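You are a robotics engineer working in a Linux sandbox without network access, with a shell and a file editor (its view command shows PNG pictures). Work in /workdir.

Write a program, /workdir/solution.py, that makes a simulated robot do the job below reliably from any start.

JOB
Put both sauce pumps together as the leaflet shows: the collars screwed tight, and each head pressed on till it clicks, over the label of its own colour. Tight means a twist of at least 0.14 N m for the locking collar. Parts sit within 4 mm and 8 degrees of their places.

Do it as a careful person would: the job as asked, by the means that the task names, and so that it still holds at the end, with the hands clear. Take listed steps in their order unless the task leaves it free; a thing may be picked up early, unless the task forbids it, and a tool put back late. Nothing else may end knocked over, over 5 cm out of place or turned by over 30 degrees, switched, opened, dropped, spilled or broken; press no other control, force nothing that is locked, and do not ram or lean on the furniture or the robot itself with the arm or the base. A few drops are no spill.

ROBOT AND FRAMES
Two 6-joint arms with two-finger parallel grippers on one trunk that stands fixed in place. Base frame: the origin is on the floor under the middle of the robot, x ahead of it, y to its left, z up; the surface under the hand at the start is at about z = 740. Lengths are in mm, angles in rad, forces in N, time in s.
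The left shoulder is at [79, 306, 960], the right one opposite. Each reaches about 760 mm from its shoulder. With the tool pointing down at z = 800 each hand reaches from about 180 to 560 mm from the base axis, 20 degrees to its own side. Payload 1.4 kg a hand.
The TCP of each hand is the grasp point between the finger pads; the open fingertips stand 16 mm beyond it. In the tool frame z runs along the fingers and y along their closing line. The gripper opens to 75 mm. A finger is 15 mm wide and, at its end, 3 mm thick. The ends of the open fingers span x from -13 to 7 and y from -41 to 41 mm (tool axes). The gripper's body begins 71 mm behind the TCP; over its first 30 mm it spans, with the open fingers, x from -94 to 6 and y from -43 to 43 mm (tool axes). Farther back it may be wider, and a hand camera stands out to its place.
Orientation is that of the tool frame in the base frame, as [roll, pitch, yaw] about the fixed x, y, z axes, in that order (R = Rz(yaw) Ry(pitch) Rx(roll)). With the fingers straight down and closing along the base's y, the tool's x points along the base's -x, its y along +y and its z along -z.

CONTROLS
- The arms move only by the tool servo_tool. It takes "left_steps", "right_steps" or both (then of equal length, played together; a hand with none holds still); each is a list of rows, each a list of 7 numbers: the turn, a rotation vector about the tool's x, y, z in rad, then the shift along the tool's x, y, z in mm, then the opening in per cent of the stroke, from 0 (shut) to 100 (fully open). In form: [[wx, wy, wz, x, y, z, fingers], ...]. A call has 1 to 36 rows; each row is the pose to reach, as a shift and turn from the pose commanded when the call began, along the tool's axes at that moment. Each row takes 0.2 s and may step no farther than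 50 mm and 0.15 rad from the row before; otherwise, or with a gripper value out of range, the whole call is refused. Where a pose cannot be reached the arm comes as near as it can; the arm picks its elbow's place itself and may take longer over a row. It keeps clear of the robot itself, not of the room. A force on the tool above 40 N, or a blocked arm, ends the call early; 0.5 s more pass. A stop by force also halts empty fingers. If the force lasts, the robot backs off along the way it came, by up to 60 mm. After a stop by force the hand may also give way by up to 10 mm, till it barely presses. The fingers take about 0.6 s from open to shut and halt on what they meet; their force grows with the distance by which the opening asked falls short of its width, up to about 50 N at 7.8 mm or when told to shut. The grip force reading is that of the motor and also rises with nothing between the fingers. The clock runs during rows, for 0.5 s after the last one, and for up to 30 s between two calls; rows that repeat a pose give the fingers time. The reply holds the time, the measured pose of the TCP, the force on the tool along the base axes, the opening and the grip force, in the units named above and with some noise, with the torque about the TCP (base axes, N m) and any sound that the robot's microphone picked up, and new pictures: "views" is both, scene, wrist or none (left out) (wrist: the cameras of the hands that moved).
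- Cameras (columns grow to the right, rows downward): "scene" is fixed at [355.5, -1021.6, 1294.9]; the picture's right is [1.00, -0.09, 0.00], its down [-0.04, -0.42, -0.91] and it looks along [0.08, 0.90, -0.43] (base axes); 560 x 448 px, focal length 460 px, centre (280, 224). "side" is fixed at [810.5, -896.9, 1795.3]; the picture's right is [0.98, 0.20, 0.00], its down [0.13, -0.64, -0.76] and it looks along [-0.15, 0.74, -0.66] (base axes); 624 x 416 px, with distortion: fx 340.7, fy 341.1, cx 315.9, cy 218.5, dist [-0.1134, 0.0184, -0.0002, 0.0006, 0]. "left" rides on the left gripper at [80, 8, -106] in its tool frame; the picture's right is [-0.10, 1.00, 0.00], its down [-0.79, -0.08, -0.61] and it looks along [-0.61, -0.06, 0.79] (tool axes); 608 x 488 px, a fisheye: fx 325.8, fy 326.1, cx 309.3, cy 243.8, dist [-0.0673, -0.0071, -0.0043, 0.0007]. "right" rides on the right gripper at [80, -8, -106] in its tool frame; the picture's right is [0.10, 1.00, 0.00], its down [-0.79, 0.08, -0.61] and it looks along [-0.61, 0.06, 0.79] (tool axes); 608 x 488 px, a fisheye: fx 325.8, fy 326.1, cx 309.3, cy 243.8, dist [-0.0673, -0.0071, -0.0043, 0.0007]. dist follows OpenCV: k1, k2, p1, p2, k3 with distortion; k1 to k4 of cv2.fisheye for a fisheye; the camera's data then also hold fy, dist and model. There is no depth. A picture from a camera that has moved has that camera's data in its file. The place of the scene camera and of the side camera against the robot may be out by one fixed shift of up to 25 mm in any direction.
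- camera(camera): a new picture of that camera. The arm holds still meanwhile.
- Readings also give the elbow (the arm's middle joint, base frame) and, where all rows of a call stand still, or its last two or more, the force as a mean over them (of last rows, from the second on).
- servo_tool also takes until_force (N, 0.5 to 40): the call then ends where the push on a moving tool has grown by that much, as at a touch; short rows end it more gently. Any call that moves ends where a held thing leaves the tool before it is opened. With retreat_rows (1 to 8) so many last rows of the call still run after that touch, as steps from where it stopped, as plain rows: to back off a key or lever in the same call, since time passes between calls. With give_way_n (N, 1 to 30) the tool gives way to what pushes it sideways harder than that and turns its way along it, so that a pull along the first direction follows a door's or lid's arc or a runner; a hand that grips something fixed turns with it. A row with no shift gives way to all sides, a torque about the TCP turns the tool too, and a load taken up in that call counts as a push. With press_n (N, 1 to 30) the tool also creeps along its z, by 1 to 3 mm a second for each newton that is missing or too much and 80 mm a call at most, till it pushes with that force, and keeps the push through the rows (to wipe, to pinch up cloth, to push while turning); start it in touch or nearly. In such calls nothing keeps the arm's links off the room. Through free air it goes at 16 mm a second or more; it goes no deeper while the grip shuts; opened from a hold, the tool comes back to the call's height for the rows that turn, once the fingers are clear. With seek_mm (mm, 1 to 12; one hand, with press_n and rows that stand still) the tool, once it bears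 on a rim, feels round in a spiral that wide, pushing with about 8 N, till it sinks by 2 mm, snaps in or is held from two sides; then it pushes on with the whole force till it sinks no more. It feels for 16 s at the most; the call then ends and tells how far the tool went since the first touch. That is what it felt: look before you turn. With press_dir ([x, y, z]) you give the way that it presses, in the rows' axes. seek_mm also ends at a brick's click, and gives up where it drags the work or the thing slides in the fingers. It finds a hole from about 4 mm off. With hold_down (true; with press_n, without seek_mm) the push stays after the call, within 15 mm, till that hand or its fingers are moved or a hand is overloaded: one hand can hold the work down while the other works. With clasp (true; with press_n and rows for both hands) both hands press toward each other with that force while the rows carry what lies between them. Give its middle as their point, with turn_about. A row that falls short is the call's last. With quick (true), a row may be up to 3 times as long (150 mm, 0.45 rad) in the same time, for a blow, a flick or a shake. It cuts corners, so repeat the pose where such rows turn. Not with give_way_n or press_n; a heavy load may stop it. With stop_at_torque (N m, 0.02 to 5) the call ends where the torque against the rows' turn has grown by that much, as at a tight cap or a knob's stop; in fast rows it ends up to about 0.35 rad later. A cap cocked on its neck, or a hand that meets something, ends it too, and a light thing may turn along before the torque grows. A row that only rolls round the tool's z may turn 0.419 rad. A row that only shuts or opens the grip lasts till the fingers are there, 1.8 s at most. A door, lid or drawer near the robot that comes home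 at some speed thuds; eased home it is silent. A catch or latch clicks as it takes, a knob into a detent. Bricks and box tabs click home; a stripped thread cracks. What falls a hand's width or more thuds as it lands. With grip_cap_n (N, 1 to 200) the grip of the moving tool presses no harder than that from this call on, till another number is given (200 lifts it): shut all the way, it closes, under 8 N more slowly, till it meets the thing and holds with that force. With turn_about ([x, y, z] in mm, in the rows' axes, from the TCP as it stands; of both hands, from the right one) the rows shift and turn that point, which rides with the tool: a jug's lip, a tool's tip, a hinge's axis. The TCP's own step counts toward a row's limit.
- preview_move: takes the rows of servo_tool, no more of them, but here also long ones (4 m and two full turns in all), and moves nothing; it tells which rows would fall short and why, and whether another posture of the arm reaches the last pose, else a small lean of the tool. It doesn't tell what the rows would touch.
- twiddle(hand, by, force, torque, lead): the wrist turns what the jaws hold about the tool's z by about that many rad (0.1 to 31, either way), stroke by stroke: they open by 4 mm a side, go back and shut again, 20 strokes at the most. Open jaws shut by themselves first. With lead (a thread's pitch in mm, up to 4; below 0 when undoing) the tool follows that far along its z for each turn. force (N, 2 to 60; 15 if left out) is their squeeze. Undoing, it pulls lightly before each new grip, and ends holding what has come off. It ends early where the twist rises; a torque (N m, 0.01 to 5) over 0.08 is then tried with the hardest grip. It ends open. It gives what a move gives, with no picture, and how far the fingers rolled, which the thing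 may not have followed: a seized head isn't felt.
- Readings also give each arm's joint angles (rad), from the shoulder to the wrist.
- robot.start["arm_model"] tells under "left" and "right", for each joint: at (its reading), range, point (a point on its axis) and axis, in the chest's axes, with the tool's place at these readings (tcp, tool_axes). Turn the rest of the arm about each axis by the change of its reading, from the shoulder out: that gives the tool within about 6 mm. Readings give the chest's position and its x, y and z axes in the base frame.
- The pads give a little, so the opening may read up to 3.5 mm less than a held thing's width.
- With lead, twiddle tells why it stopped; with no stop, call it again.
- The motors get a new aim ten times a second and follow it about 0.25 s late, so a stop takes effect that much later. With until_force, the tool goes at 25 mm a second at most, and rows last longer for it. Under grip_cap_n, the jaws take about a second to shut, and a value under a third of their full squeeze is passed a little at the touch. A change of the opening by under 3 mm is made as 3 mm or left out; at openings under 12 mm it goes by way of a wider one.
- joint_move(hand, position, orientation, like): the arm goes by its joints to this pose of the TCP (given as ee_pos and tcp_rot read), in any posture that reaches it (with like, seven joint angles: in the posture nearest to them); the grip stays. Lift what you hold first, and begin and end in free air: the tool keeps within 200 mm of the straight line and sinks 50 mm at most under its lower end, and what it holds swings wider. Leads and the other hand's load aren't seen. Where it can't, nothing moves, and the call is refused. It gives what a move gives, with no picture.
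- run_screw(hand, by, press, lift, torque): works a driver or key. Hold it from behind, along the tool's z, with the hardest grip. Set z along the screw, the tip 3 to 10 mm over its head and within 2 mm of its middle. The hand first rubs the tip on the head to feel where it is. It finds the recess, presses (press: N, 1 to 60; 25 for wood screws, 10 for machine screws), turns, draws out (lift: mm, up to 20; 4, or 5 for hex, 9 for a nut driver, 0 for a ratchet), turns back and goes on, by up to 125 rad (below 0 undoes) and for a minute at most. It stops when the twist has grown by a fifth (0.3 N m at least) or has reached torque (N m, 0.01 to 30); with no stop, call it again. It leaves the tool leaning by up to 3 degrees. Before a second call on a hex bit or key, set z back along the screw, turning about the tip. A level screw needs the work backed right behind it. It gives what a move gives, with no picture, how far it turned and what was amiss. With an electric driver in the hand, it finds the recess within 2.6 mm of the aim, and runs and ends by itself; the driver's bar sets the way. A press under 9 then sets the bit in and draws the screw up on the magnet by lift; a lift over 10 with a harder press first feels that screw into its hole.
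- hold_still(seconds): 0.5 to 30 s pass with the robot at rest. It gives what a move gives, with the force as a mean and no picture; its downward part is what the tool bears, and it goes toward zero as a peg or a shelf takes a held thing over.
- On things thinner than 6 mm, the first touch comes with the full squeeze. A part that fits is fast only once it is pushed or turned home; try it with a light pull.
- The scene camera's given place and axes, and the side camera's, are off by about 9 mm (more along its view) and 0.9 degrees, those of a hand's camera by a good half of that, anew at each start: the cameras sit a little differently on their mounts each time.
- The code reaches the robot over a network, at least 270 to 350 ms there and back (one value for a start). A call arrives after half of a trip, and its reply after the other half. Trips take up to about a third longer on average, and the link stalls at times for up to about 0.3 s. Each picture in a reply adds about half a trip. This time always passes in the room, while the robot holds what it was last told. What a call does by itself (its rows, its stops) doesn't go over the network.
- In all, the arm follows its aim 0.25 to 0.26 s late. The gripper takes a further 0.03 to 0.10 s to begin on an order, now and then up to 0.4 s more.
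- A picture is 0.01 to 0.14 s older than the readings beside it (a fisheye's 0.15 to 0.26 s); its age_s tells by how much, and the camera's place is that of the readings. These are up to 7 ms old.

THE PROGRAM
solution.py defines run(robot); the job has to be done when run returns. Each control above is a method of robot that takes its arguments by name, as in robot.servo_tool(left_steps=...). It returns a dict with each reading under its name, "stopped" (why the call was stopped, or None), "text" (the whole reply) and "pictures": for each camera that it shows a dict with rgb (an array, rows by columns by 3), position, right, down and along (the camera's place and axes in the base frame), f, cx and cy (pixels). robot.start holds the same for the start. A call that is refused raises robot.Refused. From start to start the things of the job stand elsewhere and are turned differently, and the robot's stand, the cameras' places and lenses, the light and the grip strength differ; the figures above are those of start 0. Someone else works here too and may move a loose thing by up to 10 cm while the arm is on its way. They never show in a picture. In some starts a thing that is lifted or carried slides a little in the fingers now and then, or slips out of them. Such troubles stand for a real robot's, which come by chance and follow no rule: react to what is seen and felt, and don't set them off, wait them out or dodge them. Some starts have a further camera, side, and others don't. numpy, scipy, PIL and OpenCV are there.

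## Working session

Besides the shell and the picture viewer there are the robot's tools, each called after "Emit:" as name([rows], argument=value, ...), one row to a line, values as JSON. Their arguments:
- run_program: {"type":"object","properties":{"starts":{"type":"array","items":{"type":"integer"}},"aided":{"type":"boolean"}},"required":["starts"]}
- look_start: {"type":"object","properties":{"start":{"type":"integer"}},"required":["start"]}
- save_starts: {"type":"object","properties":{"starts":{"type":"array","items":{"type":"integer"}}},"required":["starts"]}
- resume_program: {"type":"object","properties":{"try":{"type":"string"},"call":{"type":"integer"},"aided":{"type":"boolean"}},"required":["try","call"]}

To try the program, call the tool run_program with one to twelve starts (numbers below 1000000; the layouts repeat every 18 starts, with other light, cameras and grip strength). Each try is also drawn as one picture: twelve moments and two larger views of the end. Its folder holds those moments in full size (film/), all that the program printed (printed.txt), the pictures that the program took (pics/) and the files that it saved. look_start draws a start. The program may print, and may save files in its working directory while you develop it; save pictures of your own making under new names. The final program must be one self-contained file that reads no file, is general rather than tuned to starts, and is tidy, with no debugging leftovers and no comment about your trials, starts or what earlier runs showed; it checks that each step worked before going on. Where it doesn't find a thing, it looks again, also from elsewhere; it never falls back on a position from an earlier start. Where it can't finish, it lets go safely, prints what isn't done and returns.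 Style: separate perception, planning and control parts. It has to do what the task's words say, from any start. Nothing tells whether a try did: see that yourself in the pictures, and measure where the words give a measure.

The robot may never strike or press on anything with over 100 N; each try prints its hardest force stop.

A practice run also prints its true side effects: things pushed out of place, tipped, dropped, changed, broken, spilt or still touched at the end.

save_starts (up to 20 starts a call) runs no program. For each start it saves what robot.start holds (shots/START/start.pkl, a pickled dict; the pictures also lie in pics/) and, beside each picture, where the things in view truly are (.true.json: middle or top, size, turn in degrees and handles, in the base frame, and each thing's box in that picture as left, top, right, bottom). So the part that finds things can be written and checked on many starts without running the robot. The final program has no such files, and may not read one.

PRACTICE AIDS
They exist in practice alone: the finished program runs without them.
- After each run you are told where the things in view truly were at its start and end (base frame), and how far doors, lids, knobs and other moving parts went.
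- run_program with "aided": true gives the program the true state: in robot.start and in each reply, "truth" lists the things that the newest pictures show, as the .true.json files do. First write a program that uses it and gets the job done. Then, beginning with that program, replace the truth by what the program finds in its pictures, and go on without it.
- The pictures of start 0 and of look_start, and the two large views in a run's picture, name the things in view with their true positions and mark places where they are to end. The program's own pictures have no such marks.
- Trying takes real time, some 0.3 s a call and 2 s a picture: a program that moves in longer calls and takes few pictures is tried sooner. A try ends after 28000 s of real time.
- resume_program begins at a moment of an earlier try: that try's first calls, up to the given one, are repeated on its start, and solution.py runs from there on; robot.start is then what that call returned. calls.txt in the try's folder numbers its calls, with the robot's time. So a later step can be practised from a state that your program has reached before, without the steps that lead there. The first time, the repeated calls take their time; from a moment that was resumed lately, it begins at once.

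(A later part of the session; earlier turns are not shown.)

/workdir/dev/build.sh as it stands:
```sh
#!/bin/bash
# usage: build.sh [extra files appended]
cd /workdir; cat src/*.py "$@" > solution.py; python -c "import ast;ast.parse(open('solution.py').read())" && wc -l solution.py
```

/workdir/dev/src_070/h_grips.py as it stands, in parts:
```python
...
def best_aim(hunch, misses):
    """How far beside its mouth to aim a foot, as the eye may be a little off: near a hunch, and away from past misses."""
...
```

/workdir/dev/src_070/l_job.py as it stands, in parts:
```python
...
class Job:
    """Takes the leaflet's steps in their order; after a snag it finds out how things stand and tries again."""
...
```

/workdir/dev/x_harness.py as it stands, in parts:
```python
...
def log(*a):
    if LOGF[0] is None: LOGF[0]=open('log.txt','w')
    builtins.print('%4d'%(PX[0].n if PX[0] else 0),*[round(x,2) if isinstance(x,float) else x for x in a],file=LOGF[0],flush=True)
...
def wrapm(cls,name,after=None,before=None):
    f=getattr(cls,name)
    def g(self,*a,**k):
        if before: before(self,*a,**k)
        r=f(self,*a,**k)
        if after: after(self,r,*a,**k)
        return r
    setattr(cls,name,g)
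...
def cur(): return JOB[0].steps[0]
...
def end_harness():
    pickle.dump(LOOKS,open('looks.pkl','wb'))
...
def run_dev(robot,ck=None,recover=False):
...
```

Emit:
run_program(starts=[68,69,70,71,72,73,74,75,76,77])

```text
start 68: the program ran to its end; ended at 2435 s after 901 calls; force stops 0; side effects: none; picture: runs/070_start68/film.png
truly, at the start (base frame, mm): sauce pump stand middle [333.0, 34.0, 765.0], turned 113.0 degrees; sauce jar middle [505.0, 430.0, 796.0], turned -88.0 degrees; jar lid middle [355.0, 424.0, 754.0], turned -88.0 degrees; pump barrel middle [523.0, 349.0, 799.0], turned -88.0 degrees; pump spring middle [487.0, 274.0, 774.0], turned -88.0 degrees; pump piston middle [429.0, 345.0, 788.0], turned -88.0 degrees; sauce jar middle [511.0, -351.0, 796.0], turned -84.0 degrees; jar lid middle [373.0, -379.0, 754.0], turned -64.0 degrees; pump barrel middle [469.0, -275.0, 799.0], turned -77.0 degrees; pump spring middle [470.0, -199.0, 774.0], turned -84.0 degrees; pump piston middle [423.0, -277.0, 788.0], turned -84.0 degrees; locking collar middle [396.0, 276.0, 752.0], turned 2.0 degrees; yellow pump head middle [306.0, -261.0, 758.0], turned 142.0 degrees; locking collar middle [381.0, -213.0, 752.0], turned 6.0 degrees; red pump head middle [317.0, 322.0, 758.0], turned -88.0 degrees; left sauce pump tray middle [423.0, 357.0, 749.0], turned -88.0 degrees
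truly, at the end (base frame, mm): sauce pump stand middle [332.0, 34.0, 765.0], turned 113.0 degrees; sauce jar middle [312.0, 82.0, 798.0], turned -69.0 degrees; jar lid middle [312.0, 82.0, 855.0], turned -70.0 degrees; pump barrel middle [311.0, 82.0, 834.0], turned -159.0 degrees; pump piston middle [312.0, 82.0, 889.0], turned -130.0 degrees; sauce jar middle [352.0, -14.0, 798.0], turned -69.0 degrees; jar lid middle [352.0, -14.0, 855.0], turned 110.0 degrees; pump barrel middle [353.0, -15.0, 834.0], turned -70.0 degrees; pump spring middle [353.0, -14.0, 815.0], turned -44.0 degrees; pump piston middle [353.0, -16.0, 889.0], turned -47.0 degrees; locking collar middle [311.0, 82.0, 885.0], turned 23.0 degrees; yellow pump head middle [374.0, -7.0, 935.0], turned 113.0 degrees; locking collar middle [353.0, -15.0, 885.0], turned -16.0 degrees; red pump head middle [332.0, 91.0, 935.0], turned 114.0 degrees; left sauce pump tray middle [423.0, 357.0, 749.0], turned -88.0 degrees; right sauce pump tray middle [420.0, -290.0, 749.0], turned -84.0 degrees
Snag: the right arm has no clear route
Done: fitting the yellow pump's jar
Done: fitting the red pump's jar
Done: fitting the yellow pump's lid
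Done: fitting the red pump's lid
Snag: a part slipped out of the right hand
Done: fitting the yellow pump's barrel
Done: fitting the red pump's barrel
Done: fitting the yellow pump's spring
Done: fitting the red pump's spring
Done: fitting the yellow pump's piston
Done: fitting the red pump's piston
Done: fitting the yellow pump's collar
Done: screwing the yellow pump's collar tight
Done: fitting the red pump's collar
Done: screwing the red pump's collar tight
Done: fitting the yellow pump's head
Done: fitting the red pump's head
Both pumps are together.

start 69: the program ran to its end; ended at 2202 s after 849 calls; force stops 0; side effects: none; picture: runs/070_start69/film.png
truly, at the start (base frame, mm): sauce pump stand middle [335.0, 7.0, 765.0], turned -167.0 degrees; sauce jar middle [519.0, 427.0, 796.0], turned -97.0 degrees; jar lid middle [370.0, 445.0, 754.0], turned -97.0 degrees; pump barrel middle [525.0, 344.0, 799.0], turned -97.0 degrees; pump spring middle [476.0, 276.0, 774.0], turned -97.0 degrees; pump piston middle [430.0, 355.0, 788.0], turned -97.0 degrees; sauce jar middle [460.0, -347.0, 796.0], turned -148.0 degrees; jar lid middle [338.0, -345.0, 754.0], turned -90.0 degrees; pump barrel middle [368.0, -439.0, 795.0], turned -11.0 degrees; pump spring middle [463.0, -190.0, 774.0], turned -90.0 degrees; pump piston middle [408.0, -263.0, 788.0], turned -90.0 degrees; locking collar middle [388.0, 292.0, 752.0], turned -7.0 degrees; yellow pump head middle [278.0, -285.0, 758.0], turned -90.0 degrees; locking collar middle [373.0, -195.0, 752.0], turned 0.0 degrees; red pump head middle [317.0, 350.0, 758.0], turned -97.0 degrees; right sauce pump tray middle [403.0, -275.0, 749.0], turned -90.0 degrees
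truly, at the end (base frame, mm): sauce pump stand middle [336.0, 7.0, 765.0], turned -167.0 degrees; sauce jar middle [386.0, 18.0, 798.0], turned -169.0 degrees; jar lid middle [386.0, 19.0, 855.0], turned -171.0 degrees; pump barrel middle [386.0, 19.0, 834.0], turned -170.0 degrees; pump piston middle [386.0, 19.0, 889.0], turned -146.0 degrees; sauce jar middle [285.0, -5.0, 798.0], turned 12.0 degrees; jar lid middle [285.0, -6.0, 855.0], turned 10.0 degrees; pump barrel middle [286.0, -6.0, 834.0], turned 100.0 degrees; pump spring middle [285.0, -7.0, 815.0], turned -40.0 degrees; pump piston middle [285.0, -6.0, 889.0], turned -35.0 degrees; locking collar middle [386.0, 19.0, 885.0], turned -86.0 degrees; yellow pump head middle [381.0, 41.0, 935.0], turned -167.0 degrees; locking collar middle [286.0, -6.0, 885.0], turned -5.0 degrees; red pump head middle [281.0, 16.0, 935.0], turned -168.0 degrees; left sauce pump tray middle [427.0, 368.0, 749.0], turned -97.0 degrees; right sauce pump tray middle [403.0, -275.0, 749.0], turned -90.0 degrees
Done: fitting the yellow pump's jar
Done: fitting the red pump's jar
Done: fitting the yellow pump's lid
Done: fitting the red pump's lid
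Done: fitting the yellow pump's barrel
Done: fitting the red pump's barrel
Done: fitting the yellow pump's spring
Done: fitting the red pump's spring
Done: fitting the yellow pump's piston
Done: fitting the red pump's piston
Done: fitting the yellow pump's collar
Done: screwing the yellow pump's collar tight
Done: fitting the red pump's collar
Done: screwing the red pump's collar tight
Done: fitting the yellow pump's head
Done: fitting the red pump's head
Both pumps are together.

start 70: the program ran to its end; ended at 2289 s after 870 calls; force stops 0; side effects: none; picture: runs/070_start70/film.png
truly, at the start (base frame, mm): sauce pump stand middle [394.0, 83.0, 765.0], turned -160.0 degrees; sauce jar middle [557.0, 519.0, 796.0], turned -84.0 degrees; jar lid middle [408.0, 502.0, 754.0], turned -84.0 degrees; pump barrel middle [581.0, 439.0, 799.0], turned -84.0 degrees; pump spring middle [550.0, 362.0, 774.0], turned -84.0 degrees; pump piston middle [487.0, 429.0, 788.0], turned -84.0 degrees; sauce jar middle [379.0, -428.0, 792.0], turned -107.0 degrees; jar lid middle [416.0, -320.0, 754.0], turned -116.0 degrees; pump barrel middle [556.0, -334.0, 799.0], turned -32.0 degrees; pump spring middle [537.0, -210.0, 774.0], turned -104.0 degrees; pump piston middle [467.0, -268.0, 788.0], turned -104.0 degrees; locking collar middle [460.0, 357.0, 752.0], turned 6.0 degrees; yellow pump head middle [362.0, -224.0, 758.0], turned -104.0 degrees; locking collar middle [449.0, -194.0, 752.0], turned -14.0 degrees; red pump head middle [377.0, 398.0, 758.0], turned -84.0 degrees; left sauce pump tray middle [481.0, 440.0, 749.0], turned -84.0 degrees
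truly, at the end (base frame, mm): sauce pump stand middle [394.0, 83.0, 765.0], turned -161.0 degrees; sauce jar middle [444.0, 100.0, 798.0], turned -162.0 degrees; jar lid middle [444.0, 100.0, 855.0], turned -164.0 degrees; pump barrel middle [444.0, 100.0, 834.0], turned -163.0 degrees; pump piston middle [444.0, 100.0, 889.0], turned -133.0 degrees; sauce jar middle [345.0, 66.0, 798.0], turned 18.0 degrees; jar lid middle [345.0, 66.0, 855.0], turned 16.0 degrees; pump barrel middle [344.0, 65.0, 834.0], turned 17.0 degrees; pump piston middle [343.0, 65.0, 889.0], turned -56.0 degrees; locking collar middle [444.0, 100.0, 885.0], turned -88.0 degrees; yellow pump head middle [436.0, 121.0, 935.0], turned -161.0 degrees; locking collar middle [344.0, 65.0, 885.0], turned -8.0 degrees; red pump head middle [336.0, 86.0, 935.0], turned -161.0 degrees; left sauce pump tray middle [480.0, 440.0, 749.0], turned -84.0 degrees; right sauce pump tray middle [459.0, -278.0, 749.0], turned -104.0 degrees; red staff t-shirt middle [488.0, -587.0, 784.0], its own corners (two of the hem, then the upper outer ends) [[479.0, -493.0, 744.0], [507.0, -597.0, 742.0], [358.0, -506.0, 752.0], [547.0, -517.0, 741.0]], the middle of its top edge [455.0, -698.0, 745.0], 12% lying open
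Done: fitting the yellow pump's jar
Done: fitting the red pump's jar
Done: fitting the yellow pump's lid
Done: fitting the red pump's lid
Done: fitting the yellow pump's barrel
Done: fitting the red pump's barrel
Done: fitting the yellow pump's spring
Done: fitting the red pump's spring
Done: fitting the yellow pump's piston
Done: fitting the red pump's piston
Done: fitting the yellow pump's collar
Done: screwing the yellow pump's collar tight
Done: fitting the red pump's collar
Done: screwing the red pump's collar tight
Done: fitting the yellow pump's head
Done: fitting the red pump's head
Both pumps are together.

start 71: the program ran to its end; ended at 2393 s after 945 calls; force stops 0; side effects: none; picture: runs/070_start71/film.png
truly, at the start (base frame, mm): sauce pump stand middle [359.0, 62.0, 765.0], turned 54.0 degrees; sauce jar middle [516.0, 472.0, 796.0], turned -94.0 degrees; jar lid middle [367.0, 482.0, 754.0], turned -94.0 degrees; pump barrel middle [526.0, 390.0, 799.0], turned -94.0 degrees; pump spring middle [481.0, 319.0, 774.0], turned -94.0 degrees; pump piston middle [431.0, 396.0, 788.0], turned -94.0 degrees; sauce jar middle [513.0, -335.0, 796.0], turned -147.0 degrees; jar lid middle [358.0, -342.0, 754.0], turned -81.0 degrees; pump barrel middle [391.0, -443.0, 795.0], turned 27.0 degrees; pump spring middle [463.0, -190.0, 774.0], turned -90.0 degrees; pump piston middle [408.0, -263.0, 788.0], turned -90.0 degrees; locking collar middle [392.0, 330.0, 752.0], turned -4.0 degrees; yellow pump head middle [296.0, -245.0, 758.0], turned -90.0 degrees; locking collar middle [373.0, -195.0, 752.0], turned 0.0 degrees; red pump head middle [318.0, 385.0, 758.0], turned -94.0 degrees; red staff t-shirt middle [438.0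, -587.0, 784.0], its own corners (two of the hem, then the upper outer ends) [[429.0, -493.0, 744.0], [457.0, -597.0, 742.0], [308.0, -506.0, 752.0], [497.0, -517.0, 741.0]], the middle of its top edge [405.0, -698.0, 745.0], 12% lying open
truly, at the end (base frame, mm): sauce pump stand middle [360.0, 62.0, 765.0], turned 54.0 degrees; sauce jar middle [391.0, 103.0, 798.0], turned -128.0 degrees; jar lid middle [391.0, 103.0, 855.0], turned -129.0 degrees; pump barrel middle [390.0, 103.0, 834.0], turned -129.0 degrees; pump piston middle [389.0, 103.0, 889.0], turned -144.0 degrees; sauce jar middle [329.0, 20.0, 798.0], turned -128.0 degrees; jar lid middle [329.0, 20.0, 855.0], turned 50.0 degrees; pump barrel middle [330.0, 20.0, 834.0], turned 141.0 degrees; pump piston middle [331.0, 20.0, 889.0], turned -53.0 degrees; locking collar middle [390.0, 103.0, 885.0], turned -90.0 degrees; yellow pump head middle [349.0, 7.0, 935.0], turned 54.0 degrees; locking collar middle [330.0, 20.0, 885.0], turned -10.0 degrees; red pump head middle [407.0, 89.0, 935.0], turned 53.0 degrees; left sauce pump tray middle [427.0, 408.0, 749.0], turned -94.0 degrees; right sauce pump tray middle [403.0, -275.0, 749.0], turned -90.0 degrees; red staff t-shirt middle [438.0, -587.0, 784.0], its own corners (two of the hem, then the upper outer ends) [[429.0, -493.0, 744.0], [457.0, -597.0, 742.0], [308.0, -506.0, 752.0], [497.0, -517.0, 741.0]], the middle of its top edge [405.0, -698.0, 745.0], 12% lying open
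Done: fitting the yellow pump's jar
Done: fitting the red pump's jar
Snag: the lid is not in its mouth
Done: fitting the yellow pump's lid
Done: fitting the red pump's lid
Done: fitting the yellow pump's barrel
Done: fitting the red pump's barrel
Done: fitting the yellow pump's spring
Done: fitting the red pump's spring
Done: fitting the yellow pump's piston
Done: fitting the red pump's piston
Done: fitting the yellow pump's collar
Done: screwing the yellow pump's collar tight
Done: fitting the red pump's collar
Done: screwing the red pump's collar tight
Done: fitting the yellow pump's head
Done: fitting the red pump's head
Both pumps are together.

start 72: the program ran to its end; ended at 2174 s after 831 calls; force stops 0; side effects: none; picture: runs/070_start72/film.png
truly, at the start (base frame, mm): sauce pump stand middle [361.0, -27.0, 765.0], turned -18.0 degrees; sauce jar middle [498.0, 384.0, 796.0], turned -98.0 degrees; jar lid middle [350.0, 403.0, 754.0], turned -98.0 degrees; pump barrel middle [502.0, 300.0, 799.0], turned -98.0 degrees; pump spring middle [453.0, 233.0, 774.0], turned -98.0 degrees; pump piston middle [408.0, 313.0, 788.0], turned -98.0 degrees; sauce jar middle [506.0, -378.0, 796.0], turned 88.0 degrees; jar lid middle [336.0, -351.0, 754.0], turned 16.0 degrees; pump barrel middle [299.0, -495.0, 795.0], turned 175.0 degrees; pump spring middle [463.0, -240.0, 774.0], turned -90.0 degrees; pump piston middle [408.0, -313.0, 788.0], turned -90.0 degrees; locking collar middle [364.0, 250.0, 752.0], turned -8.0 degrees; yellow pump head middle [384.0, -502.0, 754.0], turned 60.0 degrees; locking collar middle [373.0, -245.0, 752.0], turned 0.0 degrees; red pump head middle [295.0, 310.0, 758.0], turned -98.0 degrees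; left sauce pump tray middle [405.0, 326.0, 749.0], turned -98.0 degrees
truly, at the end (base frame, mm): sauce pump stand middle [361.0, -27.0, 765.0], turned -18.0 degrees; sauce jar middle [312.0, -11.0, 798.0], turned 160.0 degrees; jar lid middle [312.0, -11.0, 855.0], turned 158.0 degrees; pump barrel middle [313.0, -10.0, 834.0], turned -112.0 degrees; pump piston middle [313.0, -10.0, 889.0], turned -151.0 degrees; sauce jar middle [410.0, -44.0, 798.0], turned 160.0 degrees; jar lid middle [410.0, -44.0, 855.0], turned 158.0 degrees; pump barrel middle [410.0, -44.0, 834.0], turned -111.0 degrees; pump spring middle [410.0, -46.0, 815.0], turned -69.0 degrees; pump piston middle [410.0, -44.0, 889.0], turned -53.0 degrees; locking collar middle [313.0, -10.0, 885.0], turned -106.0 degrees; yellow pump head middle [384.0, -502.0, 754.0], turned 60.0 degrees; locking collar middle [410.0, -44.0, 885.0], turned -23.0 degrees; red pump head middle [295.0, 310.0, 758.0], turned -98.0 degrees; right sauce pump tray middle [403.0, -325.0, 749.0], turned -90.0 degrees; left sauce pump tray middle [405.0, 325.0, 749.0], turned -98.0 degrees
Done: fitting the yellow pump's jar
Done: fitting the red pump's jar
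Done: fitting the yellow pump's lid
Done: fitting the red pump's lid
Done: fitting the yellow pump's barrel
Done: fitting the red pump's barrel
Done: fitting the yellow pump's spring
Done: fitting the red pump's spring
Done: fitting the yellow pump's piston
Done: fitting the red pump's piston
Done: fitting the yellow pump's collar
Done: screwing the yellow pump's collar tight
Done: fitting the red pump's collar
Done: screwing the red pump's collar tight
Snag: no grip takes the yellow head to its place
Snag: no grip takes the yellow head to its place
Snag: no grip takes the yellow head to its place
Snag: no grip takes the yellow head to its place
Snag: no grip takes the yellow head to its place
Snag: no grip takes the yellow head to its place
Snag: no grip takes the yellow head to its place
Snag: no grip takes the yellow head to its place
Snag: no grip takes the yellow head to its place
Snag: no grip takes the yellow head to its place
Giving up: 10 attempts were in vain
Not done: fitting the yellow pump's head; fitting the red pump's head

start 73: the program ran to its end; ended at 2688 s after 993 calls; force stops 0; side effects: none; picture: runs/070_start73/film.png
truly, at the start (base frame, mm): sauce pump stand middle [428.0, 91.0, 765.0], turned -24.0 degrees; sauce jar middle [564.0, 483.0, 796.0], turned -93.0 degrees; jar lid middle [414.0, 490.0, 754.0], turned -93.0 degrees; pump barrel middle [575.0, 400.0, 799.0], turned -93.0 degrees; pump spring middle [531.0, 329.0, 774.0], turned -93.0 degrees; pump piston middle [480.0, 405.0, 788.0], turned -93.0 degrees; sauce jar middle [532.0, -351.0, 796.0], turned -93.0 degrees; jar lid middle [382.0, -344.0, 754.0], turned -93.0 degrees; pump barrel middle [517.0, -266.0, 799.0], turned -170.0 degrees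; pump spring middle [514.0, -195.0, 774.0], turned -93.0 degrees; pump piston middle [456.0, -265.0, 788.0], turned -93.0 degrees; locking collar middle [441.0, 338.0, 752.0], turned -3.0 degrees; yellow pump head middle [423.0, -419.0, 754.0], turned 137.0 degrees; locking collar middle [424.0, -195.0, 752.0], turned -3.0 degrees; red pump head middle [367.0, 392.0, 758.0], turned -93.0 degrees; right sauce pump tray middle [450.0, -277.0, 749.0], turned -93.0 degrees
truly, at the end (base frame, mm): sauce pump stand middle [428.0, 91.0, 765.0], turned -24.0 degrees; sauce jar middle [382.0, 113.0, 798.0], turned 155.0 degrees; jar lid middle [382.0, 113.0, 855.0], turned 153.0 degrees; pump barrel middle [381.0, 114.0, 834.0], turned -115.0 degrees; pump piston middle [381.0, 113.0, 889.0], turned -131.0 degrees; sauce jar middle [476.0, 70.0, 798.0], turned -26.0 degrees; jar lid middle [476.0, 70.0, 855.0], turned -28.0 degrees; pump barrel middle [477.0, 69.0, 834.0], turned -116.0 degrees; pump piston middle [476.0, 69.0, 889.0], turned -44.0 degrees; locking collar middle [381.0, 114.0, 885.0], turned -86.0 degrees; yellow pump head middle [371.0, 93.0, 935.0], turned -25.0 degrees; locking collar middle [477.0, 69.0, 885.0], turned -14.0 degrees; red pump head middle [467.0, 48.0, 935.0], turned -24.0 degrees; left sauce pump tray middle [475.0, 417.0, 749.0], turned -93.0 degrees; right sauce pump tray middle [450.0, -277.0, 749.0], turned -93.0 degrees; red staff t-shirt middle [488.0, -587.0, 784.0], its own corners (two of the hem, then the upper outer ends) [[479.0, -493.0, 744.0], [507.0, -597.0, 742.0], [358.0, -506.0, 752.0], [547.0, -517.0, 741.0]], the middle of its top edge [455.0, -698.0, 745.0], 12% lying open
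Snag: the jar does not go in
Done: fitting the yellow pump's jar
Done: fitting the red pump's jar
Done: fitting the yellow pump's lid
Done: fitting the red pump's lid
Done: fitting the yellow pump's barrel
Done: fitting the red pump's barrel
Done: fitting the yellow pump's spring
Done: fitting the red pump's spring
Done: fitting the yellow pump's piston
Done: fitting the red pump's piston
Done: fitting the yellow pump's collar
Done: screwing the yellow pump's collar tight
Done: fitting the red pump's collar
Done: screwing the red pump's collar tight
Done: fitting the yellow pump's head
Done: fitting the red pump's head
Both pumps are together.

start 74: the program ran to its end; ended at 2909 s after 1107 calls; force stops 0; side effects: none; picture: runs/070_start74/film.png
truly, at the start (base frame, mm): sauce pump stand middle [482.0, 136.0, 765.0], turned 41.0 degrees; sauce jar middle [535.0, 492.0, 796.0], turned -87.0 degrees; jar lid middle [385.0, 484.0, 754.0], turned -87.0 degrees; pump barrel middle [554.0, 411.0, 799.0], turned -87.0 degrees; pump spring middle [517.0, 336.0, 774.0], turned -87.0 degrees; pump piston middle [459.0, 406.0, 788.0], turned -87.0 degrees; sauce jar middle [516.0, -297.0, 796.0], turned 89.0 degrees; jar lid middle [428.0, -391.0, 750.0], turned -92.0 degrees; pump barrel middle [376.0, -312.0, 799.0], turned -113.0 degrees; pump spring middle [528.0, -144.0, 774.0], turned -91.0 degrees; pump piston middle [471.0, -216.0, 788.0], turned -91.0 degrees; locking collar middle [427.0, 336.0, 752.0], turned 3.0 degrees; yellow pump head middle [358.0, -214.0, 758.0], turned 32.0 degrees; locking collar middle [438.0, -147.0, 752.0], turned -1.0 degrees; red pump head middle [348.0, 382.0, 758.0], turned -87.0 degrees;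 left sauce pump tray middle [453.0, 418.0, 749.0], turned -87.0 degrees
truly, at the end (base frame, mm): sauce pump stand middle [483.0, 136.0, 765.0], turned 41.0 degrees; sauce jar middle [522.0, 170.0, 798.0], turned -141.0 degrees; jar lid middle [522.0, 170.0, 855.0], turned -143.0 degrees; pump barrel middle [522.0, 169.0, 834.0], turned -142.0 degrees; pump piston middle [522.0, 169.0, 889.0], turned -121.0 degrees; sauce jar middle [444.0, 101.0, 798.0], turned 39.0 degrees; jar lid middle [444.0, 101.0, 855.0], turned 38.0 degrees; pump barrel middle [444.0, 100.0, 834.0], turned -52.0 degrees; pump spring middle [445.0, 100.0, 815.0], turned -69.0 degrees; pump piston middle [444.0, 100.0, 889.0], turned -51.0 degrees; locking collar middle [522.0, 169.0, 885.0], turned -77.0 degrees; yellow pump head middle [459.0, 83.0, 935.0], turned 41.0 degrees; locking collar middle [444.0, 100.0, 885.0], turned 22.0 degrees; red pump head middle [537.0, 152.0, 935.0], turned 41.0 degrees; left sauce pump tray middle [453.0, 418.0, 749.0], turned -87.0 degrees; red staff t-shirt middle [488.0, -537.0, 784.0], its own corners (two of the hem, then the upper outer ends) [[479.0, -443.0, 744.0], [507.0, -547.0, 742.0], [358.0, -456.0, 752.0], [547.0, -467.0, 741.0]], the middle of its top edge [455.0, -648.0, 745.0], 12% lying open
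Snag: a part slipped out of the right hand
Done: fitting the yellow pump's jar
Snag: the jar does not go in
Done: fitting the red pump's jar
Done: fitting the yellow pump's lid
Done: fitting the red pump's lid
Done: fitting the yellow pump's barrel
Done: fitting the red pump's barrel
Done: fitting the yellow pump's spring
Done: fitting the red pump's spring
Done: fitting the yellow pump's piston
Done: fitting the red pump's piston
Done: fitting the yellow pump's collar
Done: screwing the yellow pump's collar tight
Done: fitting the red pump's collar
Done: screwing the red pump's collar tight
Done: fitting the yellow pump's head
Done: fitting the red pump's head
Both pumps are together.

start 75: the program ran to its end; ended at 2626 s after 957 calls; force stops 0; side effects: none; picture: runs/070_start75/film.png
truly, at the start (base frame, mm): sauce pump stand middle [473.0, 201.0, 765.0], turned -114.0 degrees; sauce jar middle [566.0, 638.0, 796.0], turned -95.0 degrees; jar lid middle [416.0, 651.0, 754.0], turned -95.0 degrees; pump barrel middle [574.0, 555.0, 799.0], turned -95.0 degrees; pump spring middle [528.0, 486.0, 774.0], turned -95.0 degrees; pump piston middle [479.0, 564.0, 788.0], turned -95.0 degrees; sauce jar middle [544.0, -171.0, 796.0], turned -122.0 degrees; jar lid middle [424.0, -188.0, 754.0], turned 68.0 degrees; pump barrel middle [489.0, -294.0, 795.0], turned -146.0 degrees; pump spring middle [513.0, -40.0, 774.0], turned -90.0 degrees; pump piston middle [458.0, -113.0, 788.0], turned -90.0 degrees; locking collar middle [439.0, 499.0, 752.0], turned -5.0 degrees; yellow pump head middle [340.0, -66.0, 758.0], turned 129.0 degrees; locking collar middle [423.0, -45.0, 752.0], turned 0.0 degrees; red pump head middle [366.0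, 555.0, 758.0], turned -95.0 degrees; red staff t-shirt middle [488.0, -437.0, 784.0], its own corners (two of the hem, then the upper outer ends) [[479.0, -343.0, 744.0], [507.0, -447.0, 742.0], [358.0, -356.0, 752.0], [547.0, -367.0, 741.0]], the middle of its top edge [455.0, -548.0, 745.0], 12% lying open
truly, at the end (base frame, mm): sauce pump stand middle [474.0, 201.0, 765.0], turned -114.0 degrees; sauce jar middle [495.0, 249.0, 798.0], turned -116.0 degrees; jar lid middle [495.0, 249.0, 855.0], turned -117.0 degrees; pump barrel middle [494.0, 248.0, 834.0], turned -116.0 degrees; pump piston middle [494.0, 248.0, 889.0], turned -135.0 degrees; sauce jar middle [453.0, 153.0, 798.0], turned -116.0 degrees; jar lid middle [453.0, 153.0, 855.0], turned 63.0 degrees; pump barrel middle [454.0, 154.0, 834.0], turned -116.0 degrees; pump spring middle [455.0, 154.0, 815.0], turned -65.0 degrees; pump piston middle [454.0, 154.0, 889.0], turned -72.0 degrees; locking collar middle [494.0, 248.0, 885.0], turned -61.0 degrees; yellow pump head middle [473.0, 257.0, 935.0], turned -114.0 degrees; locking collar middle [454.0, 154.0, 885.0], turned 42.0 degrees; red pump head middle [433.0, 163.0, 935.0], turned -113.0 degrees; red staff t-shirt middle [488.0, -437.0, 784.0], its own corners (two of the hem, then the upper outer ends) [[479.0, -343.0, 744.0], [507.0, -447.0, 742.0], [358.0, -356.0, 752.0], [547.0, -367.0, 741.0]], the middle of its top edge [455.0, -548.0, 745.0], 12% lying open; left sauce pump tray middle [475.0, 576.0, 749.0], turned -95.0 degrees
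Done: fitting the yellow pump's jar
Snag: the jar is not in its mouth
Done: fitting the red pump's jar
Done: fitting the yellow pump's lid
Done: fitting the red pump's lid
Done: fitting the yellow pump's barrel
Done: fitting the red pump's barrel
Done: fitting the yellow pump's spring
Done: fitting the red pump's spring
Done: fitting the yellow pump's piston
Done: fitting the red pump's piston
Done: fitting the yellow pump's collar
Done: screwing the yellow pump's collar tight
Done: fitting the red pump's collar
Done: screwing the red pump's collar tight
Done: fitting the yellow pump's head
Done: fitting the red pump's head
Both pumps are together.

start 76: the program ran to its end; ended at 2370 s after 919 calls; force stops 0; side effects: none; picture: runs/070_start76/film.png
truly, at the start (base frame, mm): sauce pump stand middle [352.0, 39.0, 765.0], turned 137.0 degrees; sauce jar middle [487.0, 442.0, 796.0], turned -91.0 degrees; jar lid middle [337.0, 445.0, 754.0], turned -91.0 degrees; pump barrel middle [500.0, 360.0, 799.0], turned -91.0 degrees; pump spring middle [459.0, 288.0, 774.0], turned -91.0 degrees; pump piston middle [405.0, 362.0, 788.0], turned -91.0 degrees; sauce jar middle [455.0, -343.0, 796.0], turned 98.0 degrees; jar lid middle [338.0, -345.0, 754.0], turned -90.0 degrees; pump barrel middle [503.0, -263.0, 799.0], turned -90.0 degrees; pump spring middle [463.0, -190.0, 774.0], turned -90.0 degrees; pump piston middle [408.0, -263.0, 788.0], turned -90.0 degrees; locking collar middle [369.0, 294.0, 752.0], turned -1.0 degrees; yellow pump head middle [287.0, -442.0, 754.0], turned -85.0 degrees; locking collar middle [373.0, -195.0, 752.0], turned 0.0 degrees; red pump head middle [293.0, 346.0, 758.0], turned -91.0 degrees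; right sauce pump tray middle [403.0, -275.0, 749.0], turned -90.0 degrees
truly, at the end (base frame, mm): sauce pump stand middle [353.0, 40.0, 765.0], turned 137.0 degrees; sauce jar middle [315.0, 76.0, 798.0], turned 135.0 degrees; jar lid middle [315.0, 76.0, 855.0], turned 133.0 degrees; pump barrel middle [314.0, 76.0, 834.0], turned -137.0 degrees; pump piston middle [314.0, 76.0, 889.0], turned -152.0 degrees; sauce jar middle [391.0, 4.0, 798.0], turned 135.0 degrees; jar lid middle [391.0, 4.0, 855.0], turned -47.0 degrees; pump barrel middle [390.0, 4.0, 834.0], turned -46.0 degrees; pump spring middle [390.0, 3.0, 815.0], turned -33.0 degrees; pump piston middle [390.0, 5.0, 889.0], turned -44.0 degrees; locking collar middle [314.0, 76.0, 885.0], turned 12.0 degrees; yellow pump head middle [406.0, 21.0, 935.0], turned 137.0 degrees; locking collar middle [390.0, 4.0, 885.0], turned -110.0 degrees; red pump head middle [329.0, 92.0, 935.0], turned 137.0 degrees; left sauce pump tray middle [401.0, 374.0, 749.0], turned -91.0 degrees; right sauce pump tray middle [403.0, -276.0, 749.0], turned -90.0 degrees
Done: fitting the yellow pump's jar
Done: fitting the red pump's jar
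Done: fitting the yellow pump's lid
Done: fitting the red pump's lid
Done: fitting the yellow pump's barrel
Done: fitting the red pump's barrel
Done: fitting the yellow pump's spring
Done: fitting the red pump's spring
Done: fitting the yellow pump's piston
Done: fitting the red pump's piston
Done: fitting the yellow pump's collar
Done: screwing the yellow pump's collar tight
Done: fitting the red pump's collar
Done: screwing the red pump's collar tight
Done: fitting the yellow pump's head
Done: fitting the red pump's head
Both pumps are together.

start 77: the program ran to its end; ended at 2452 s after 926 calls; force stops 0; side effects: none; picture: runs/070_start77/film.png
truly, at the start (base frame, mm): sauce pump stand middle [430.0, 150.0, 765.0], turned -30.0 degrees; sauce jar middle [496.0, 529.0, 796.0], turned -84.0 degrees; jar lid middle [347.0, 514.0, 754.0], turned -84.0 degrees; pump barrel middle [519.0, 449.0, 799.0], turned -84.0 degrees; pump spring middle [487.0, 372.0, 774.0], turned -84.0 degrees; pump piston middle [425.0, 440.0, 788.0], turned -84.0 degrees; sauce jar middle [453.0, -303.0, 796.0], turned 43.0 degrees; jar lid middle [320.0, -294.0, 754.0], turned -93.0 degrees; pump barrel middle [489.0, -220.0, 799.0], turned -93.0 degrees; pump spring middle [453.0, -145.0, 774.0], turned -93.0 degrees; pump piston middle [394.0, -215.0, 788.0], turned -93.0 degrees; locking collar middle [397.0, 368.0, 752.0], turned 6.0 degrees; yellow pump head middle [325.0, -226.0, 758.0], turned -102.0 degrees; locking collar middle [363.0, -146.0, 752.0], turned -3.0 degrees; red pump head middle [315.0, 411.0, 758.0], turned -84.0 degrees; left sauce pump tray middle [418.0, 451.0, 749.0], turned -84.0 degrees
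truly, at the end (base frame, mm): sauce pump stand middle [430.0, 150.0, 765.0], turned -30.0 degrees; sauce jar middle [385.0, 176.0, 798.0], turned -31.0 degrees; jar lid middle [385.0, 176.0, 855.0], turned -33.0 degrees; pump barrel middle [385.0, 176.0, 834.0], turned -122.0 degrees; pump piston middle [385.0, 175.0, 889.0], turned -123.0 degrees; sauce jar middle [475.0, 124.0, 798.0], turned 148.0 degrees; jar lid middle [475.0, 124.0, 855.0], turned 147.0 degrees; pump barrel middle [475.0, 124.0, 834.0], turned -33.0 degrees; pump piston middle [474.0, 124.0, 889.0], turned -62.0 degrees; locking collar middle [385.0, 176.0, 885.0], turned -71.0 degrees; yellow pump head middle [374.0, 156.0, 935.0], turned -30.0 degrees; locking collar middle [475.0, 124.0, 885.0], turned 25.0 degrees; red pump head middle [463.0, 105.0, 935.0], turned -30.0 degrees; red staff t-shirt middle [438.0, -537.0, 784.0], its own corners (two of the hem, then the upper outer ends) [[429.0, -443.0, 744.0], [457.0, -547.0, 742.0], [308.0, -456.0, 752.0], [497.0, -467.0, 741.0]], the middle of its top edge [405.0, -648.0, 745.0], 12% lying open; left sauce pump tray middle [419.0, 451.0, 749.0], turned -84.0 degrees; right sauce pump tray middle [388.0, -227.0, 749.0], turned -93.0 degrees
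Done: fitting the yellow pump's jar
Done: fitting the red pump's jar
Done: fitting the yellow pump's lid
Done: fitting the red pump's lid
Done: fitting the yellow pump's barrel
Done: fitting the red pump's barrel
Done: fitting the yellow pump's spring
Done: fitting the red pump's spring
Done: fitting the yellow pump's piston
Done: fitting the red pump's piston
Done: fitting the yellow pump's collar
Done: screwing the yellow pump's collar tight
Done: fitting the red pump's collar
Done: screwing the red pump's collar tight
Done: fitting the yellow pump's head
Done: fitting the red pump's head
Both pumps are together.
```

```bash
cd /workdir; cat dev/t64.py; ls runs/070_start72 runs/070_start72/pics | head -40; grep -n "def cloth" -A32 src/f_finder.py; grep -n "clutter" src/*.py; cat dev/x_few.py
```

```text
import sys,cv2,numpy as np,glob,os
run=sys.argv[1];ims=[]
for n in sys.argv[2].split(','):
    f=glob.glob(f'/workdir/runs/{run}/pics/{int(n):03d}_*.png')[0];im=cv2.imread(f)
    if len(sys.argv)>3:
        x0,y0,x1,y1=map(int,sys.argv[3].split(','));im=im[y0:y1,x0:x1];im=cv2.resize(im,None,fx=608/im.shape[1],fy=608/im.shape[1],interpolation=cv2.INTER_CUBIC)
    cv2.putText(im,os.path.basename(f),(5,15),0,.5,(0,255,255));ims.append(im)
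ims+= [0*ims[0]]*(len(ims)%2)
cv2.imwrite('/workdir/v/a.jpg',np.vstack([np.hstack(ims[k:k+2]) for k in range(0,len(ims),2)]),[1,85])
runs/070_start72:
calls.txt
film
film.png
pics
printed.txt
solution.py

runs/070_start72/pics:
000_left.json
000_left.png
000_right.json
000_right.png
000_scene.json
000_scene.png
000_side.json
000_side.png
005_left.json
005_left.png
007_left.json
007_left.png
010_left.json
010_left.png
012_left.json
012_left.png
015_left.json
015_left.png
018_left.json
018_left.png
020_left.json
020_left.png
023_left.json
023_left.png
027_right.json
027_right.png
030_right.json
030_right.png
032_right.json
032_right.png
035_right.json
118:    def cloth(self):
119-        """The heap of dull red cloth on the table, as slabs where all views show its colour."""
120-        pieces = []
121-        for z in TABLE + np.arange(12.5, 165, 25):
122-            votes, weights = (np.zeros(self.size[::-1], np.float32) for _ in range(2))
123-            for view, window, pixels, weight in self.layers(z):
124-                red, green, blue, _ = np.moveaxis(view.sample(pixels), -1, 0)
125-                votes[window] += weight * ((red - green > 0.2) & (green - blue < 0.2))
126-                weights[window] += weight
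127-            filled = cv2.morphologyEx((votes > 0.8 * weights + 0.05).astype(np.uint8), cv2.MORPH_CLOSE, np.ones((3, 3)))
128-            filled = cv2.morphologyEx(filled, cv2.MORPH_OPEN, np.ones((int(42 / self.cell) | 1,) * 2))
129-            filled = cv2.erode(filled, np.ones((int(10 / self.cell) | 1,) * 2))
130-            tile = int(70 / self.cell)
131-            for row, column in itertools.product(*(range(0, size, tile) for size in filled.shape)):
132-                cells = np.argwhere(filled[row:row + tile, column:column + tile])
133-                if len(cells) > 4 * tile:
134-                    corners = self.place_of(*(cv2.convexHull(cells.astype(np.int32))[:, 0] + (row, column)).T)
135-                    pieces.append((Solid([(*c, z + dz) for c in corners for dz in (-12.5, 12.5)], 12.0), np.eye(4)))
136-        return Bulk(pieces)
137-
138-
139-def level_edges(shape, rest, count=90):
140-    """Points, ways out and cues of the level edges that a resting thing shows from above."""
141-    found = []
142-    for k in range(8):
143-        eye = apply(inverse(rest), 400 * EZ + 200 * rotation(EZ * (k + 0.5) * np.pi / 4)[0])
144-        rows = shape.seen_from(eye)
145-        rows = rows[~shape.bulk(np.eye(4)).hides(eye, rows[:, :3], -0.4)]
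146-        points, tangents, outs = apply(rest, rows[:, :3]), rows[:, 3:6] @ rest[:3, :3].T, rows[:, 6:9] @ rest[:3, :3].T
147-        across = np.cross(tangents, EZ)
148-        across *= np.where((across * outs).sum(1) < 0, -1, 1)[:, None]
149-        found.append(np.c_[points, across, rows[:, 9]][np.abs(tangents[:, 2]) < 0.25])
150-    found = np.vstack(found)
src/e_scene.py:124:        self.clutter = Bulk()
src/e_scene.py:232:        return self.clutter + Bulk(piece for thing in self.things if thing not in but and not thing.lost
src/j_eyes.py:64:                self.scene.clutter = FloorPlan(self.first_views).cloth()
ATTEMPTS=2
_work=Job.work
def work(job):
    job.steps=job.steps[:2];_work(job)
Job.work=work
def run(robot): run_dev(robot)
```

View /workdir/runs/070_start72/film.png

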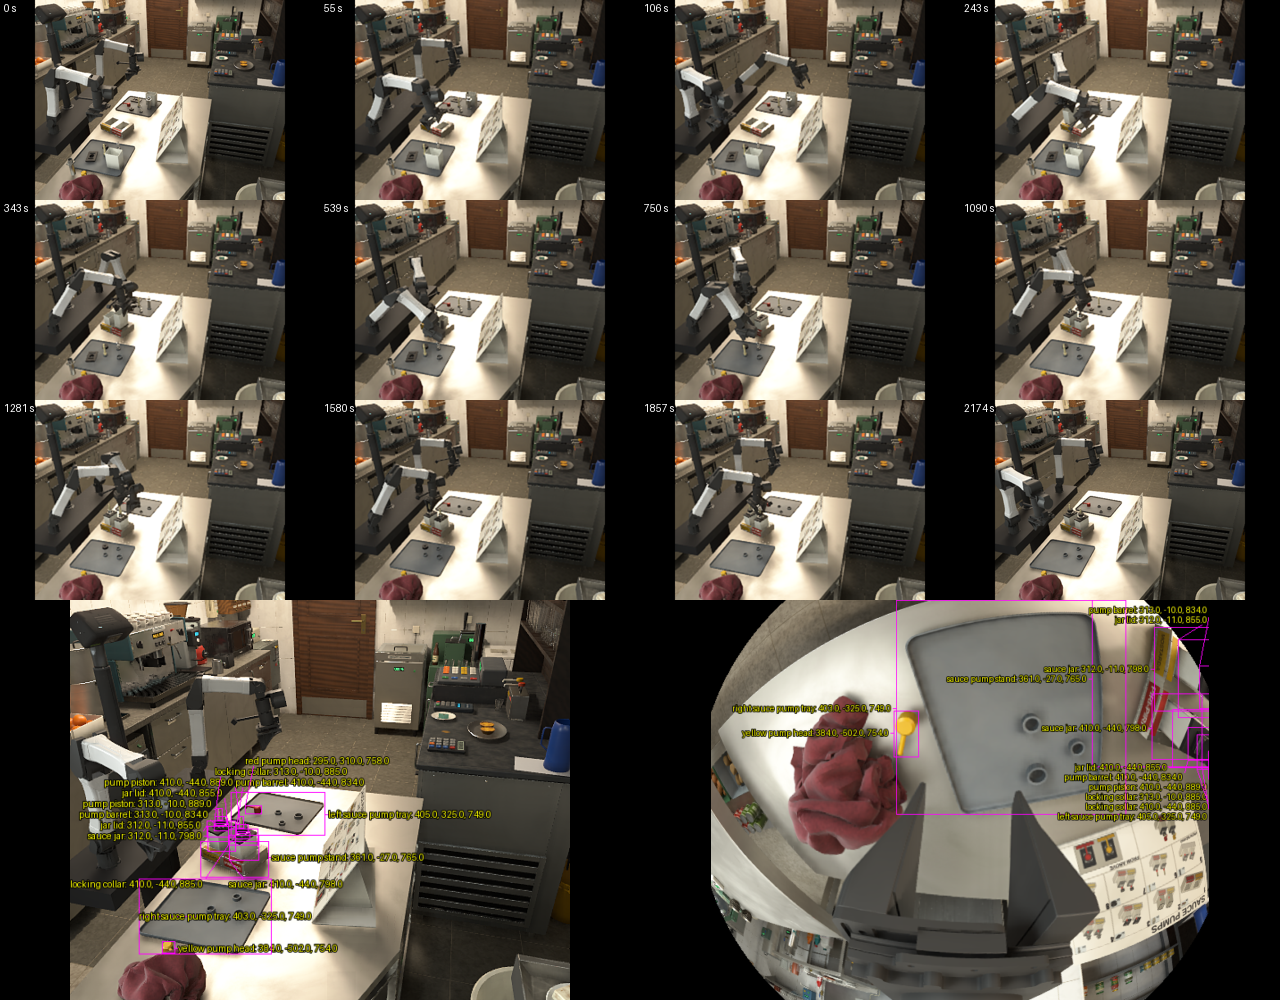

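```bash
cd /workdir && cat > dev/x_few.py <<'E'
ATTEMPTS=2
_work=Job.work
def work(job):
    job.steps=job.steps[:2];_work(job)
Job.work=work
wrapm(Hand,'dip',before=lambda s,*a:log(' AIM',best_aim(cur().hunch,cur().misses)))
def few(s,r):
    if len(s.misses)>5: raise KeyboardInterrupt
wrapm(Fitter,'note_miss',few)
def run(robot):
    try: run_dev(robot)
    except KeyboardInterrupt: end_harness()
E
dev/build.sh dev/x_harness.py dev/x_few.py
```

```text
3063 solution.py
```

Emit:
run_program(starts=[72,73,74], aided=true)

```text
start 72: the program ran to its end; ended at 405 s after 137 calls; force stops 0; side effects: none; picture: runs/071_start72/film.png
truly, at the start (base frame, mm): sauce pump stand middle [361.0, -27.0, 765.0], turned -18.0 degrees; sauce jar middle [498.0, 384.0, 796.0], turned -98.0 degrees; jar lid middle [350.0, 403.0, 754.0], turned -98.0 degrees; pump barrel middle [502.0, 300.0, 799.0], turned -98.0 degrees; pump spring middle [453.0, 233.0, 774.0], turned -98.0 degrees; pump piston middle [408.0, 313.0, 788.0], turned -98.0 degrees; sauce jar middle [506.0, -378.0, 796.0], turned 88.0 degrees; jar lid middle [336.0, -351.0, 754.0], turned 16.0 degrees; pump barrel middle [299.0, -495.0, 795.0], turned 175.0 degrees; pump spring middle [463.0, -240.0, 774.0], turned -90.0 degrees; pump piston middle [408.0, -313.0, 788.0], turned -90.0 degrees; locking collar middle [364.0, 250.0, 752.0], turned -8.0 degrees; yellow pump head middle [384.0, -502.0, 754.0], turned 60.0 degrees; locking collar middle [373.0, -245.0, 752.0], turned 0.0 degrees; red pump head middle [295.0, 310.0, 758.0], turned -98.0 degrees; left sauce pump tray middle [405.0, 326.0, 749.0], turned -98.0 degrees
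truly, at the end (base frame, mm): sauce pump stand middle [361.0, -27.0, 765.0], turned -18.0 degrees; sauce jar middle [310.0, -10.0, 798.0], turned 162.0 degrees; jar lid middle [350.0, 403.0, 754.0], turned -98.0 degrees; pump barrel middle [502.0, 300.0, 799.0], turned -98.0 degrees; pump spring middle [453.0, 233.0, 774.0], turned -98.0 degrees; pump piston middle [408.0, 313.0, 788.0], turned -98.0 degrees; sauce jar middle [409.0, -44.0, 798.0], turned 162.0 degrees; jar lid middle [336.0, -351.0, 754.0], turned 16.0 degrees; pump barrel middle [299.0, -495.0, 795.0], turned 175.0 degrees; pump spring middle [463.0, -240.0, 774.0], turned -90.0 degrees; pump piston middle [408.0, -313.0, 788.0], turned -90.0 degrees; locking collar middle [364.0, 250.0, 752.0], turned -8.0 degrees; yellow pump head middle [384.0, -502.0, 754.0], turned 60.0 degrees; locking collar middle [373.0, -245.0, 752.0], turned 0.0 degrees; red pump head middle [295.0, 310.0, 758.0], turned -98.0 degrees; right sauce pump tray middle [403.0, -325.0, 749.0], turned -90.0 degrees
137 Both pumps are together.

start 73: the program ran to its end; ended at 372 s after 120 calls; force stops 0; side effects: none; picture: runs/071_start73/film.png
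truly, at the start (base frame, mm): sauce pump stand middle [428.0, 91.0, 765.0], turned -24.0 degrees; sauce jar middle [564.0, 483.0, 796.0], turned -93.0 degrees; jar lid middle [414.0, 490.0, 754.0], turned -93.0 degrees; pump barrel middle [575.0, 400.0, 799.0], turned -93.0 degrees; pump spring middle [531.0, 329.0, 774.0], turned -93.0 degrees; pump piston middle [480.0, 405.0, 788.0], turned -93.0 degrees; sauce jar middle [532.0, -351.0, 796.0], turned -93.0 degrees; jar lid middle [382.0, -344.0, 754.0], turned -93.0 degrees; pump barrel middle [517.0, -266.0, 799.0], turned -170.0 degrees; pump spring middle [514.0, -195.0, 774.0], turned -93.0 degrees; pump piston middle [456.0, -265.0, 788.0], turned -93.0 degrees; locking collar middle [441.0, 338.0, 752.0], turned -3.0 degrees; yellow pump head middle [423.0, -419.0, 754.0], turned 137.0 degrees; locking collar middle [424.0, -195.0, 752.0], turned -3.0 degrees; red pump head middle [367.0, 392.0, 758.0], turned -93.0 degrees; right sauce pump tray middle [450.0, -277.0, 749.0], turned -93.0 degrees
truly, at the end (base frame, mm): sauce pump stand middle [428.0, 91.0, 765.0], turned -24.0 degrees; sauce jar middle [380.0, 114.0, 798.0], turned 156.0 degrees; jar lid middle [414.0, 490.0, 754.0], turned -93.0 degrees; pump barrel middle [575.0, 400.0, 799.0], turned -93.0 degrees; pump piston middle [480.0, 405.0, 788.0], turned -93.0 degrees; sauce jar middle [474.0, 70.0, 798.0], turned -24.0 degrees; jar lid middle [382.0, -344.0, 754.0], turned -93.0 degrees; pump barrel middle [517.0, -266.0, 799.0], turned -170.0 degrees; pump spring middle [514.0, -195.0, 774.0], turned -93.0 degrees; pump piston middle [456.0, -265.0, 788.0], turned -93.0 degrees; locking collar middle [441.0, 338.0, 752.0], turned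 -3.0 degrees; yellow pump head middle [423.0, -419.0, 754.0], turned 137.0 degrees; locking collar middle [424.0, -195.0, 752.0], turned -3.0 degrees; red pump head middle [367.0, 392.0, 758.0], turned -93.0 degrees; left sauce pump tray middle [475.0, 417.0, 749.0], turned -93.0 degrees; right sauce pump tray middle [450.0, -277.0, 749.0], turned -93.0 degrees
120 Both pumps are together.

start 74: the program ran to its end; ended at 525 s after 176 calls; force stops 0; side effects: none; picture: runs/071_start74/film.png
truly, at the start (base frame, mm): sauce pump stand middle [482.0, 136.0, 765.0], turned 41.0 degrees; sauce jar middle [535.0, 492.0, 796.0], turned -87.0 degrees; jar lid middle [385.0, 484.0, 754.0], turned -87.0 degrees; pump barrel middle [554.0, 411.0, 799.0], turned -87.0 degrees; pump spring middle [517.0, 336.0, 774.0], turned -87.0 degrees; pump piston middle [459.0, 406.0, 788.0], turned -87.0 degrees; sauce jar middle [516.0, -297.0, 796.0], turned 89.0 degrees; jar lid middle [428.0, -391.0, 750.0], turned -92.0 degrees; pump barrel middle [376.0, -312.0, 799.0], turned -113.0 degrees; pump spring middle [528.0, -144.0, 774.0], turned -91.0 degrees; pump piston middle [471.0, -216.0, 788.0], turned -91.0 degrees; locking collar middle [427.0, 336.0, 752.0], turned 3.0 degrees; yellow pump head middle [358.0, -214.0, 758.0], turned 32.0 degrees; locking collar middle [438.0, -147.0, 752.0], turned -1.0 degrees; red pump head middle [348.0, 382.0, 758.0], turned -87.0 degrees; left sauce pump tray middle [453.0, 418.0, 749.0], turned -87.0 degrees
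truly, at the end (base frame, mm): sauce pump stand middle [482.0, 136.0, 765.0], turned 41.0 degrees; sauce jar middle [521.0, 170.0, 798.0], turned -140.0 degrees; jar lid middle [385.0, 484.0, 754.0], turned -87.0 degrees; pump barrel middle [554.0, 411.0, 799.0], turned -87.0 degrees; pump spring middle [517.0, 336.0, 774.0], turned -87.0 degrees; pump piston middle [459.0, 406.0, 788.0], turned -87.0 degrees; sauce jar middle [441.0, 102.0, 798.0], turned -139.0 degrees; jar lid middle [428.0, -391.0, 750.0], turned -92.0 degrees; pump barrel middle [376.0, -312.0, 799.0], turned -113.0 degrees; pump spring middle [528.0, -144.0, 774.0], turned -91.0 degrees; pump piston middle [471.0, -216.0, 788.0], turned -91.0 degrees; locking collar middle [427.0, 336.0, 752.0], turned 3.0 degrees; yellow pump head middle [358.0, -214.0, 758.0], turned 32.0 degrees; locking collar middle [438.0, -147.0, 752.0], turned -1.0 degrees; red pump head middle [348.0, 382.0, 758.0], turned -87.0 degrees; left sauce pump tray middle [453.0, 418.0, 749.0], turned -87.0 degrees
176 Both pumps are together.
```

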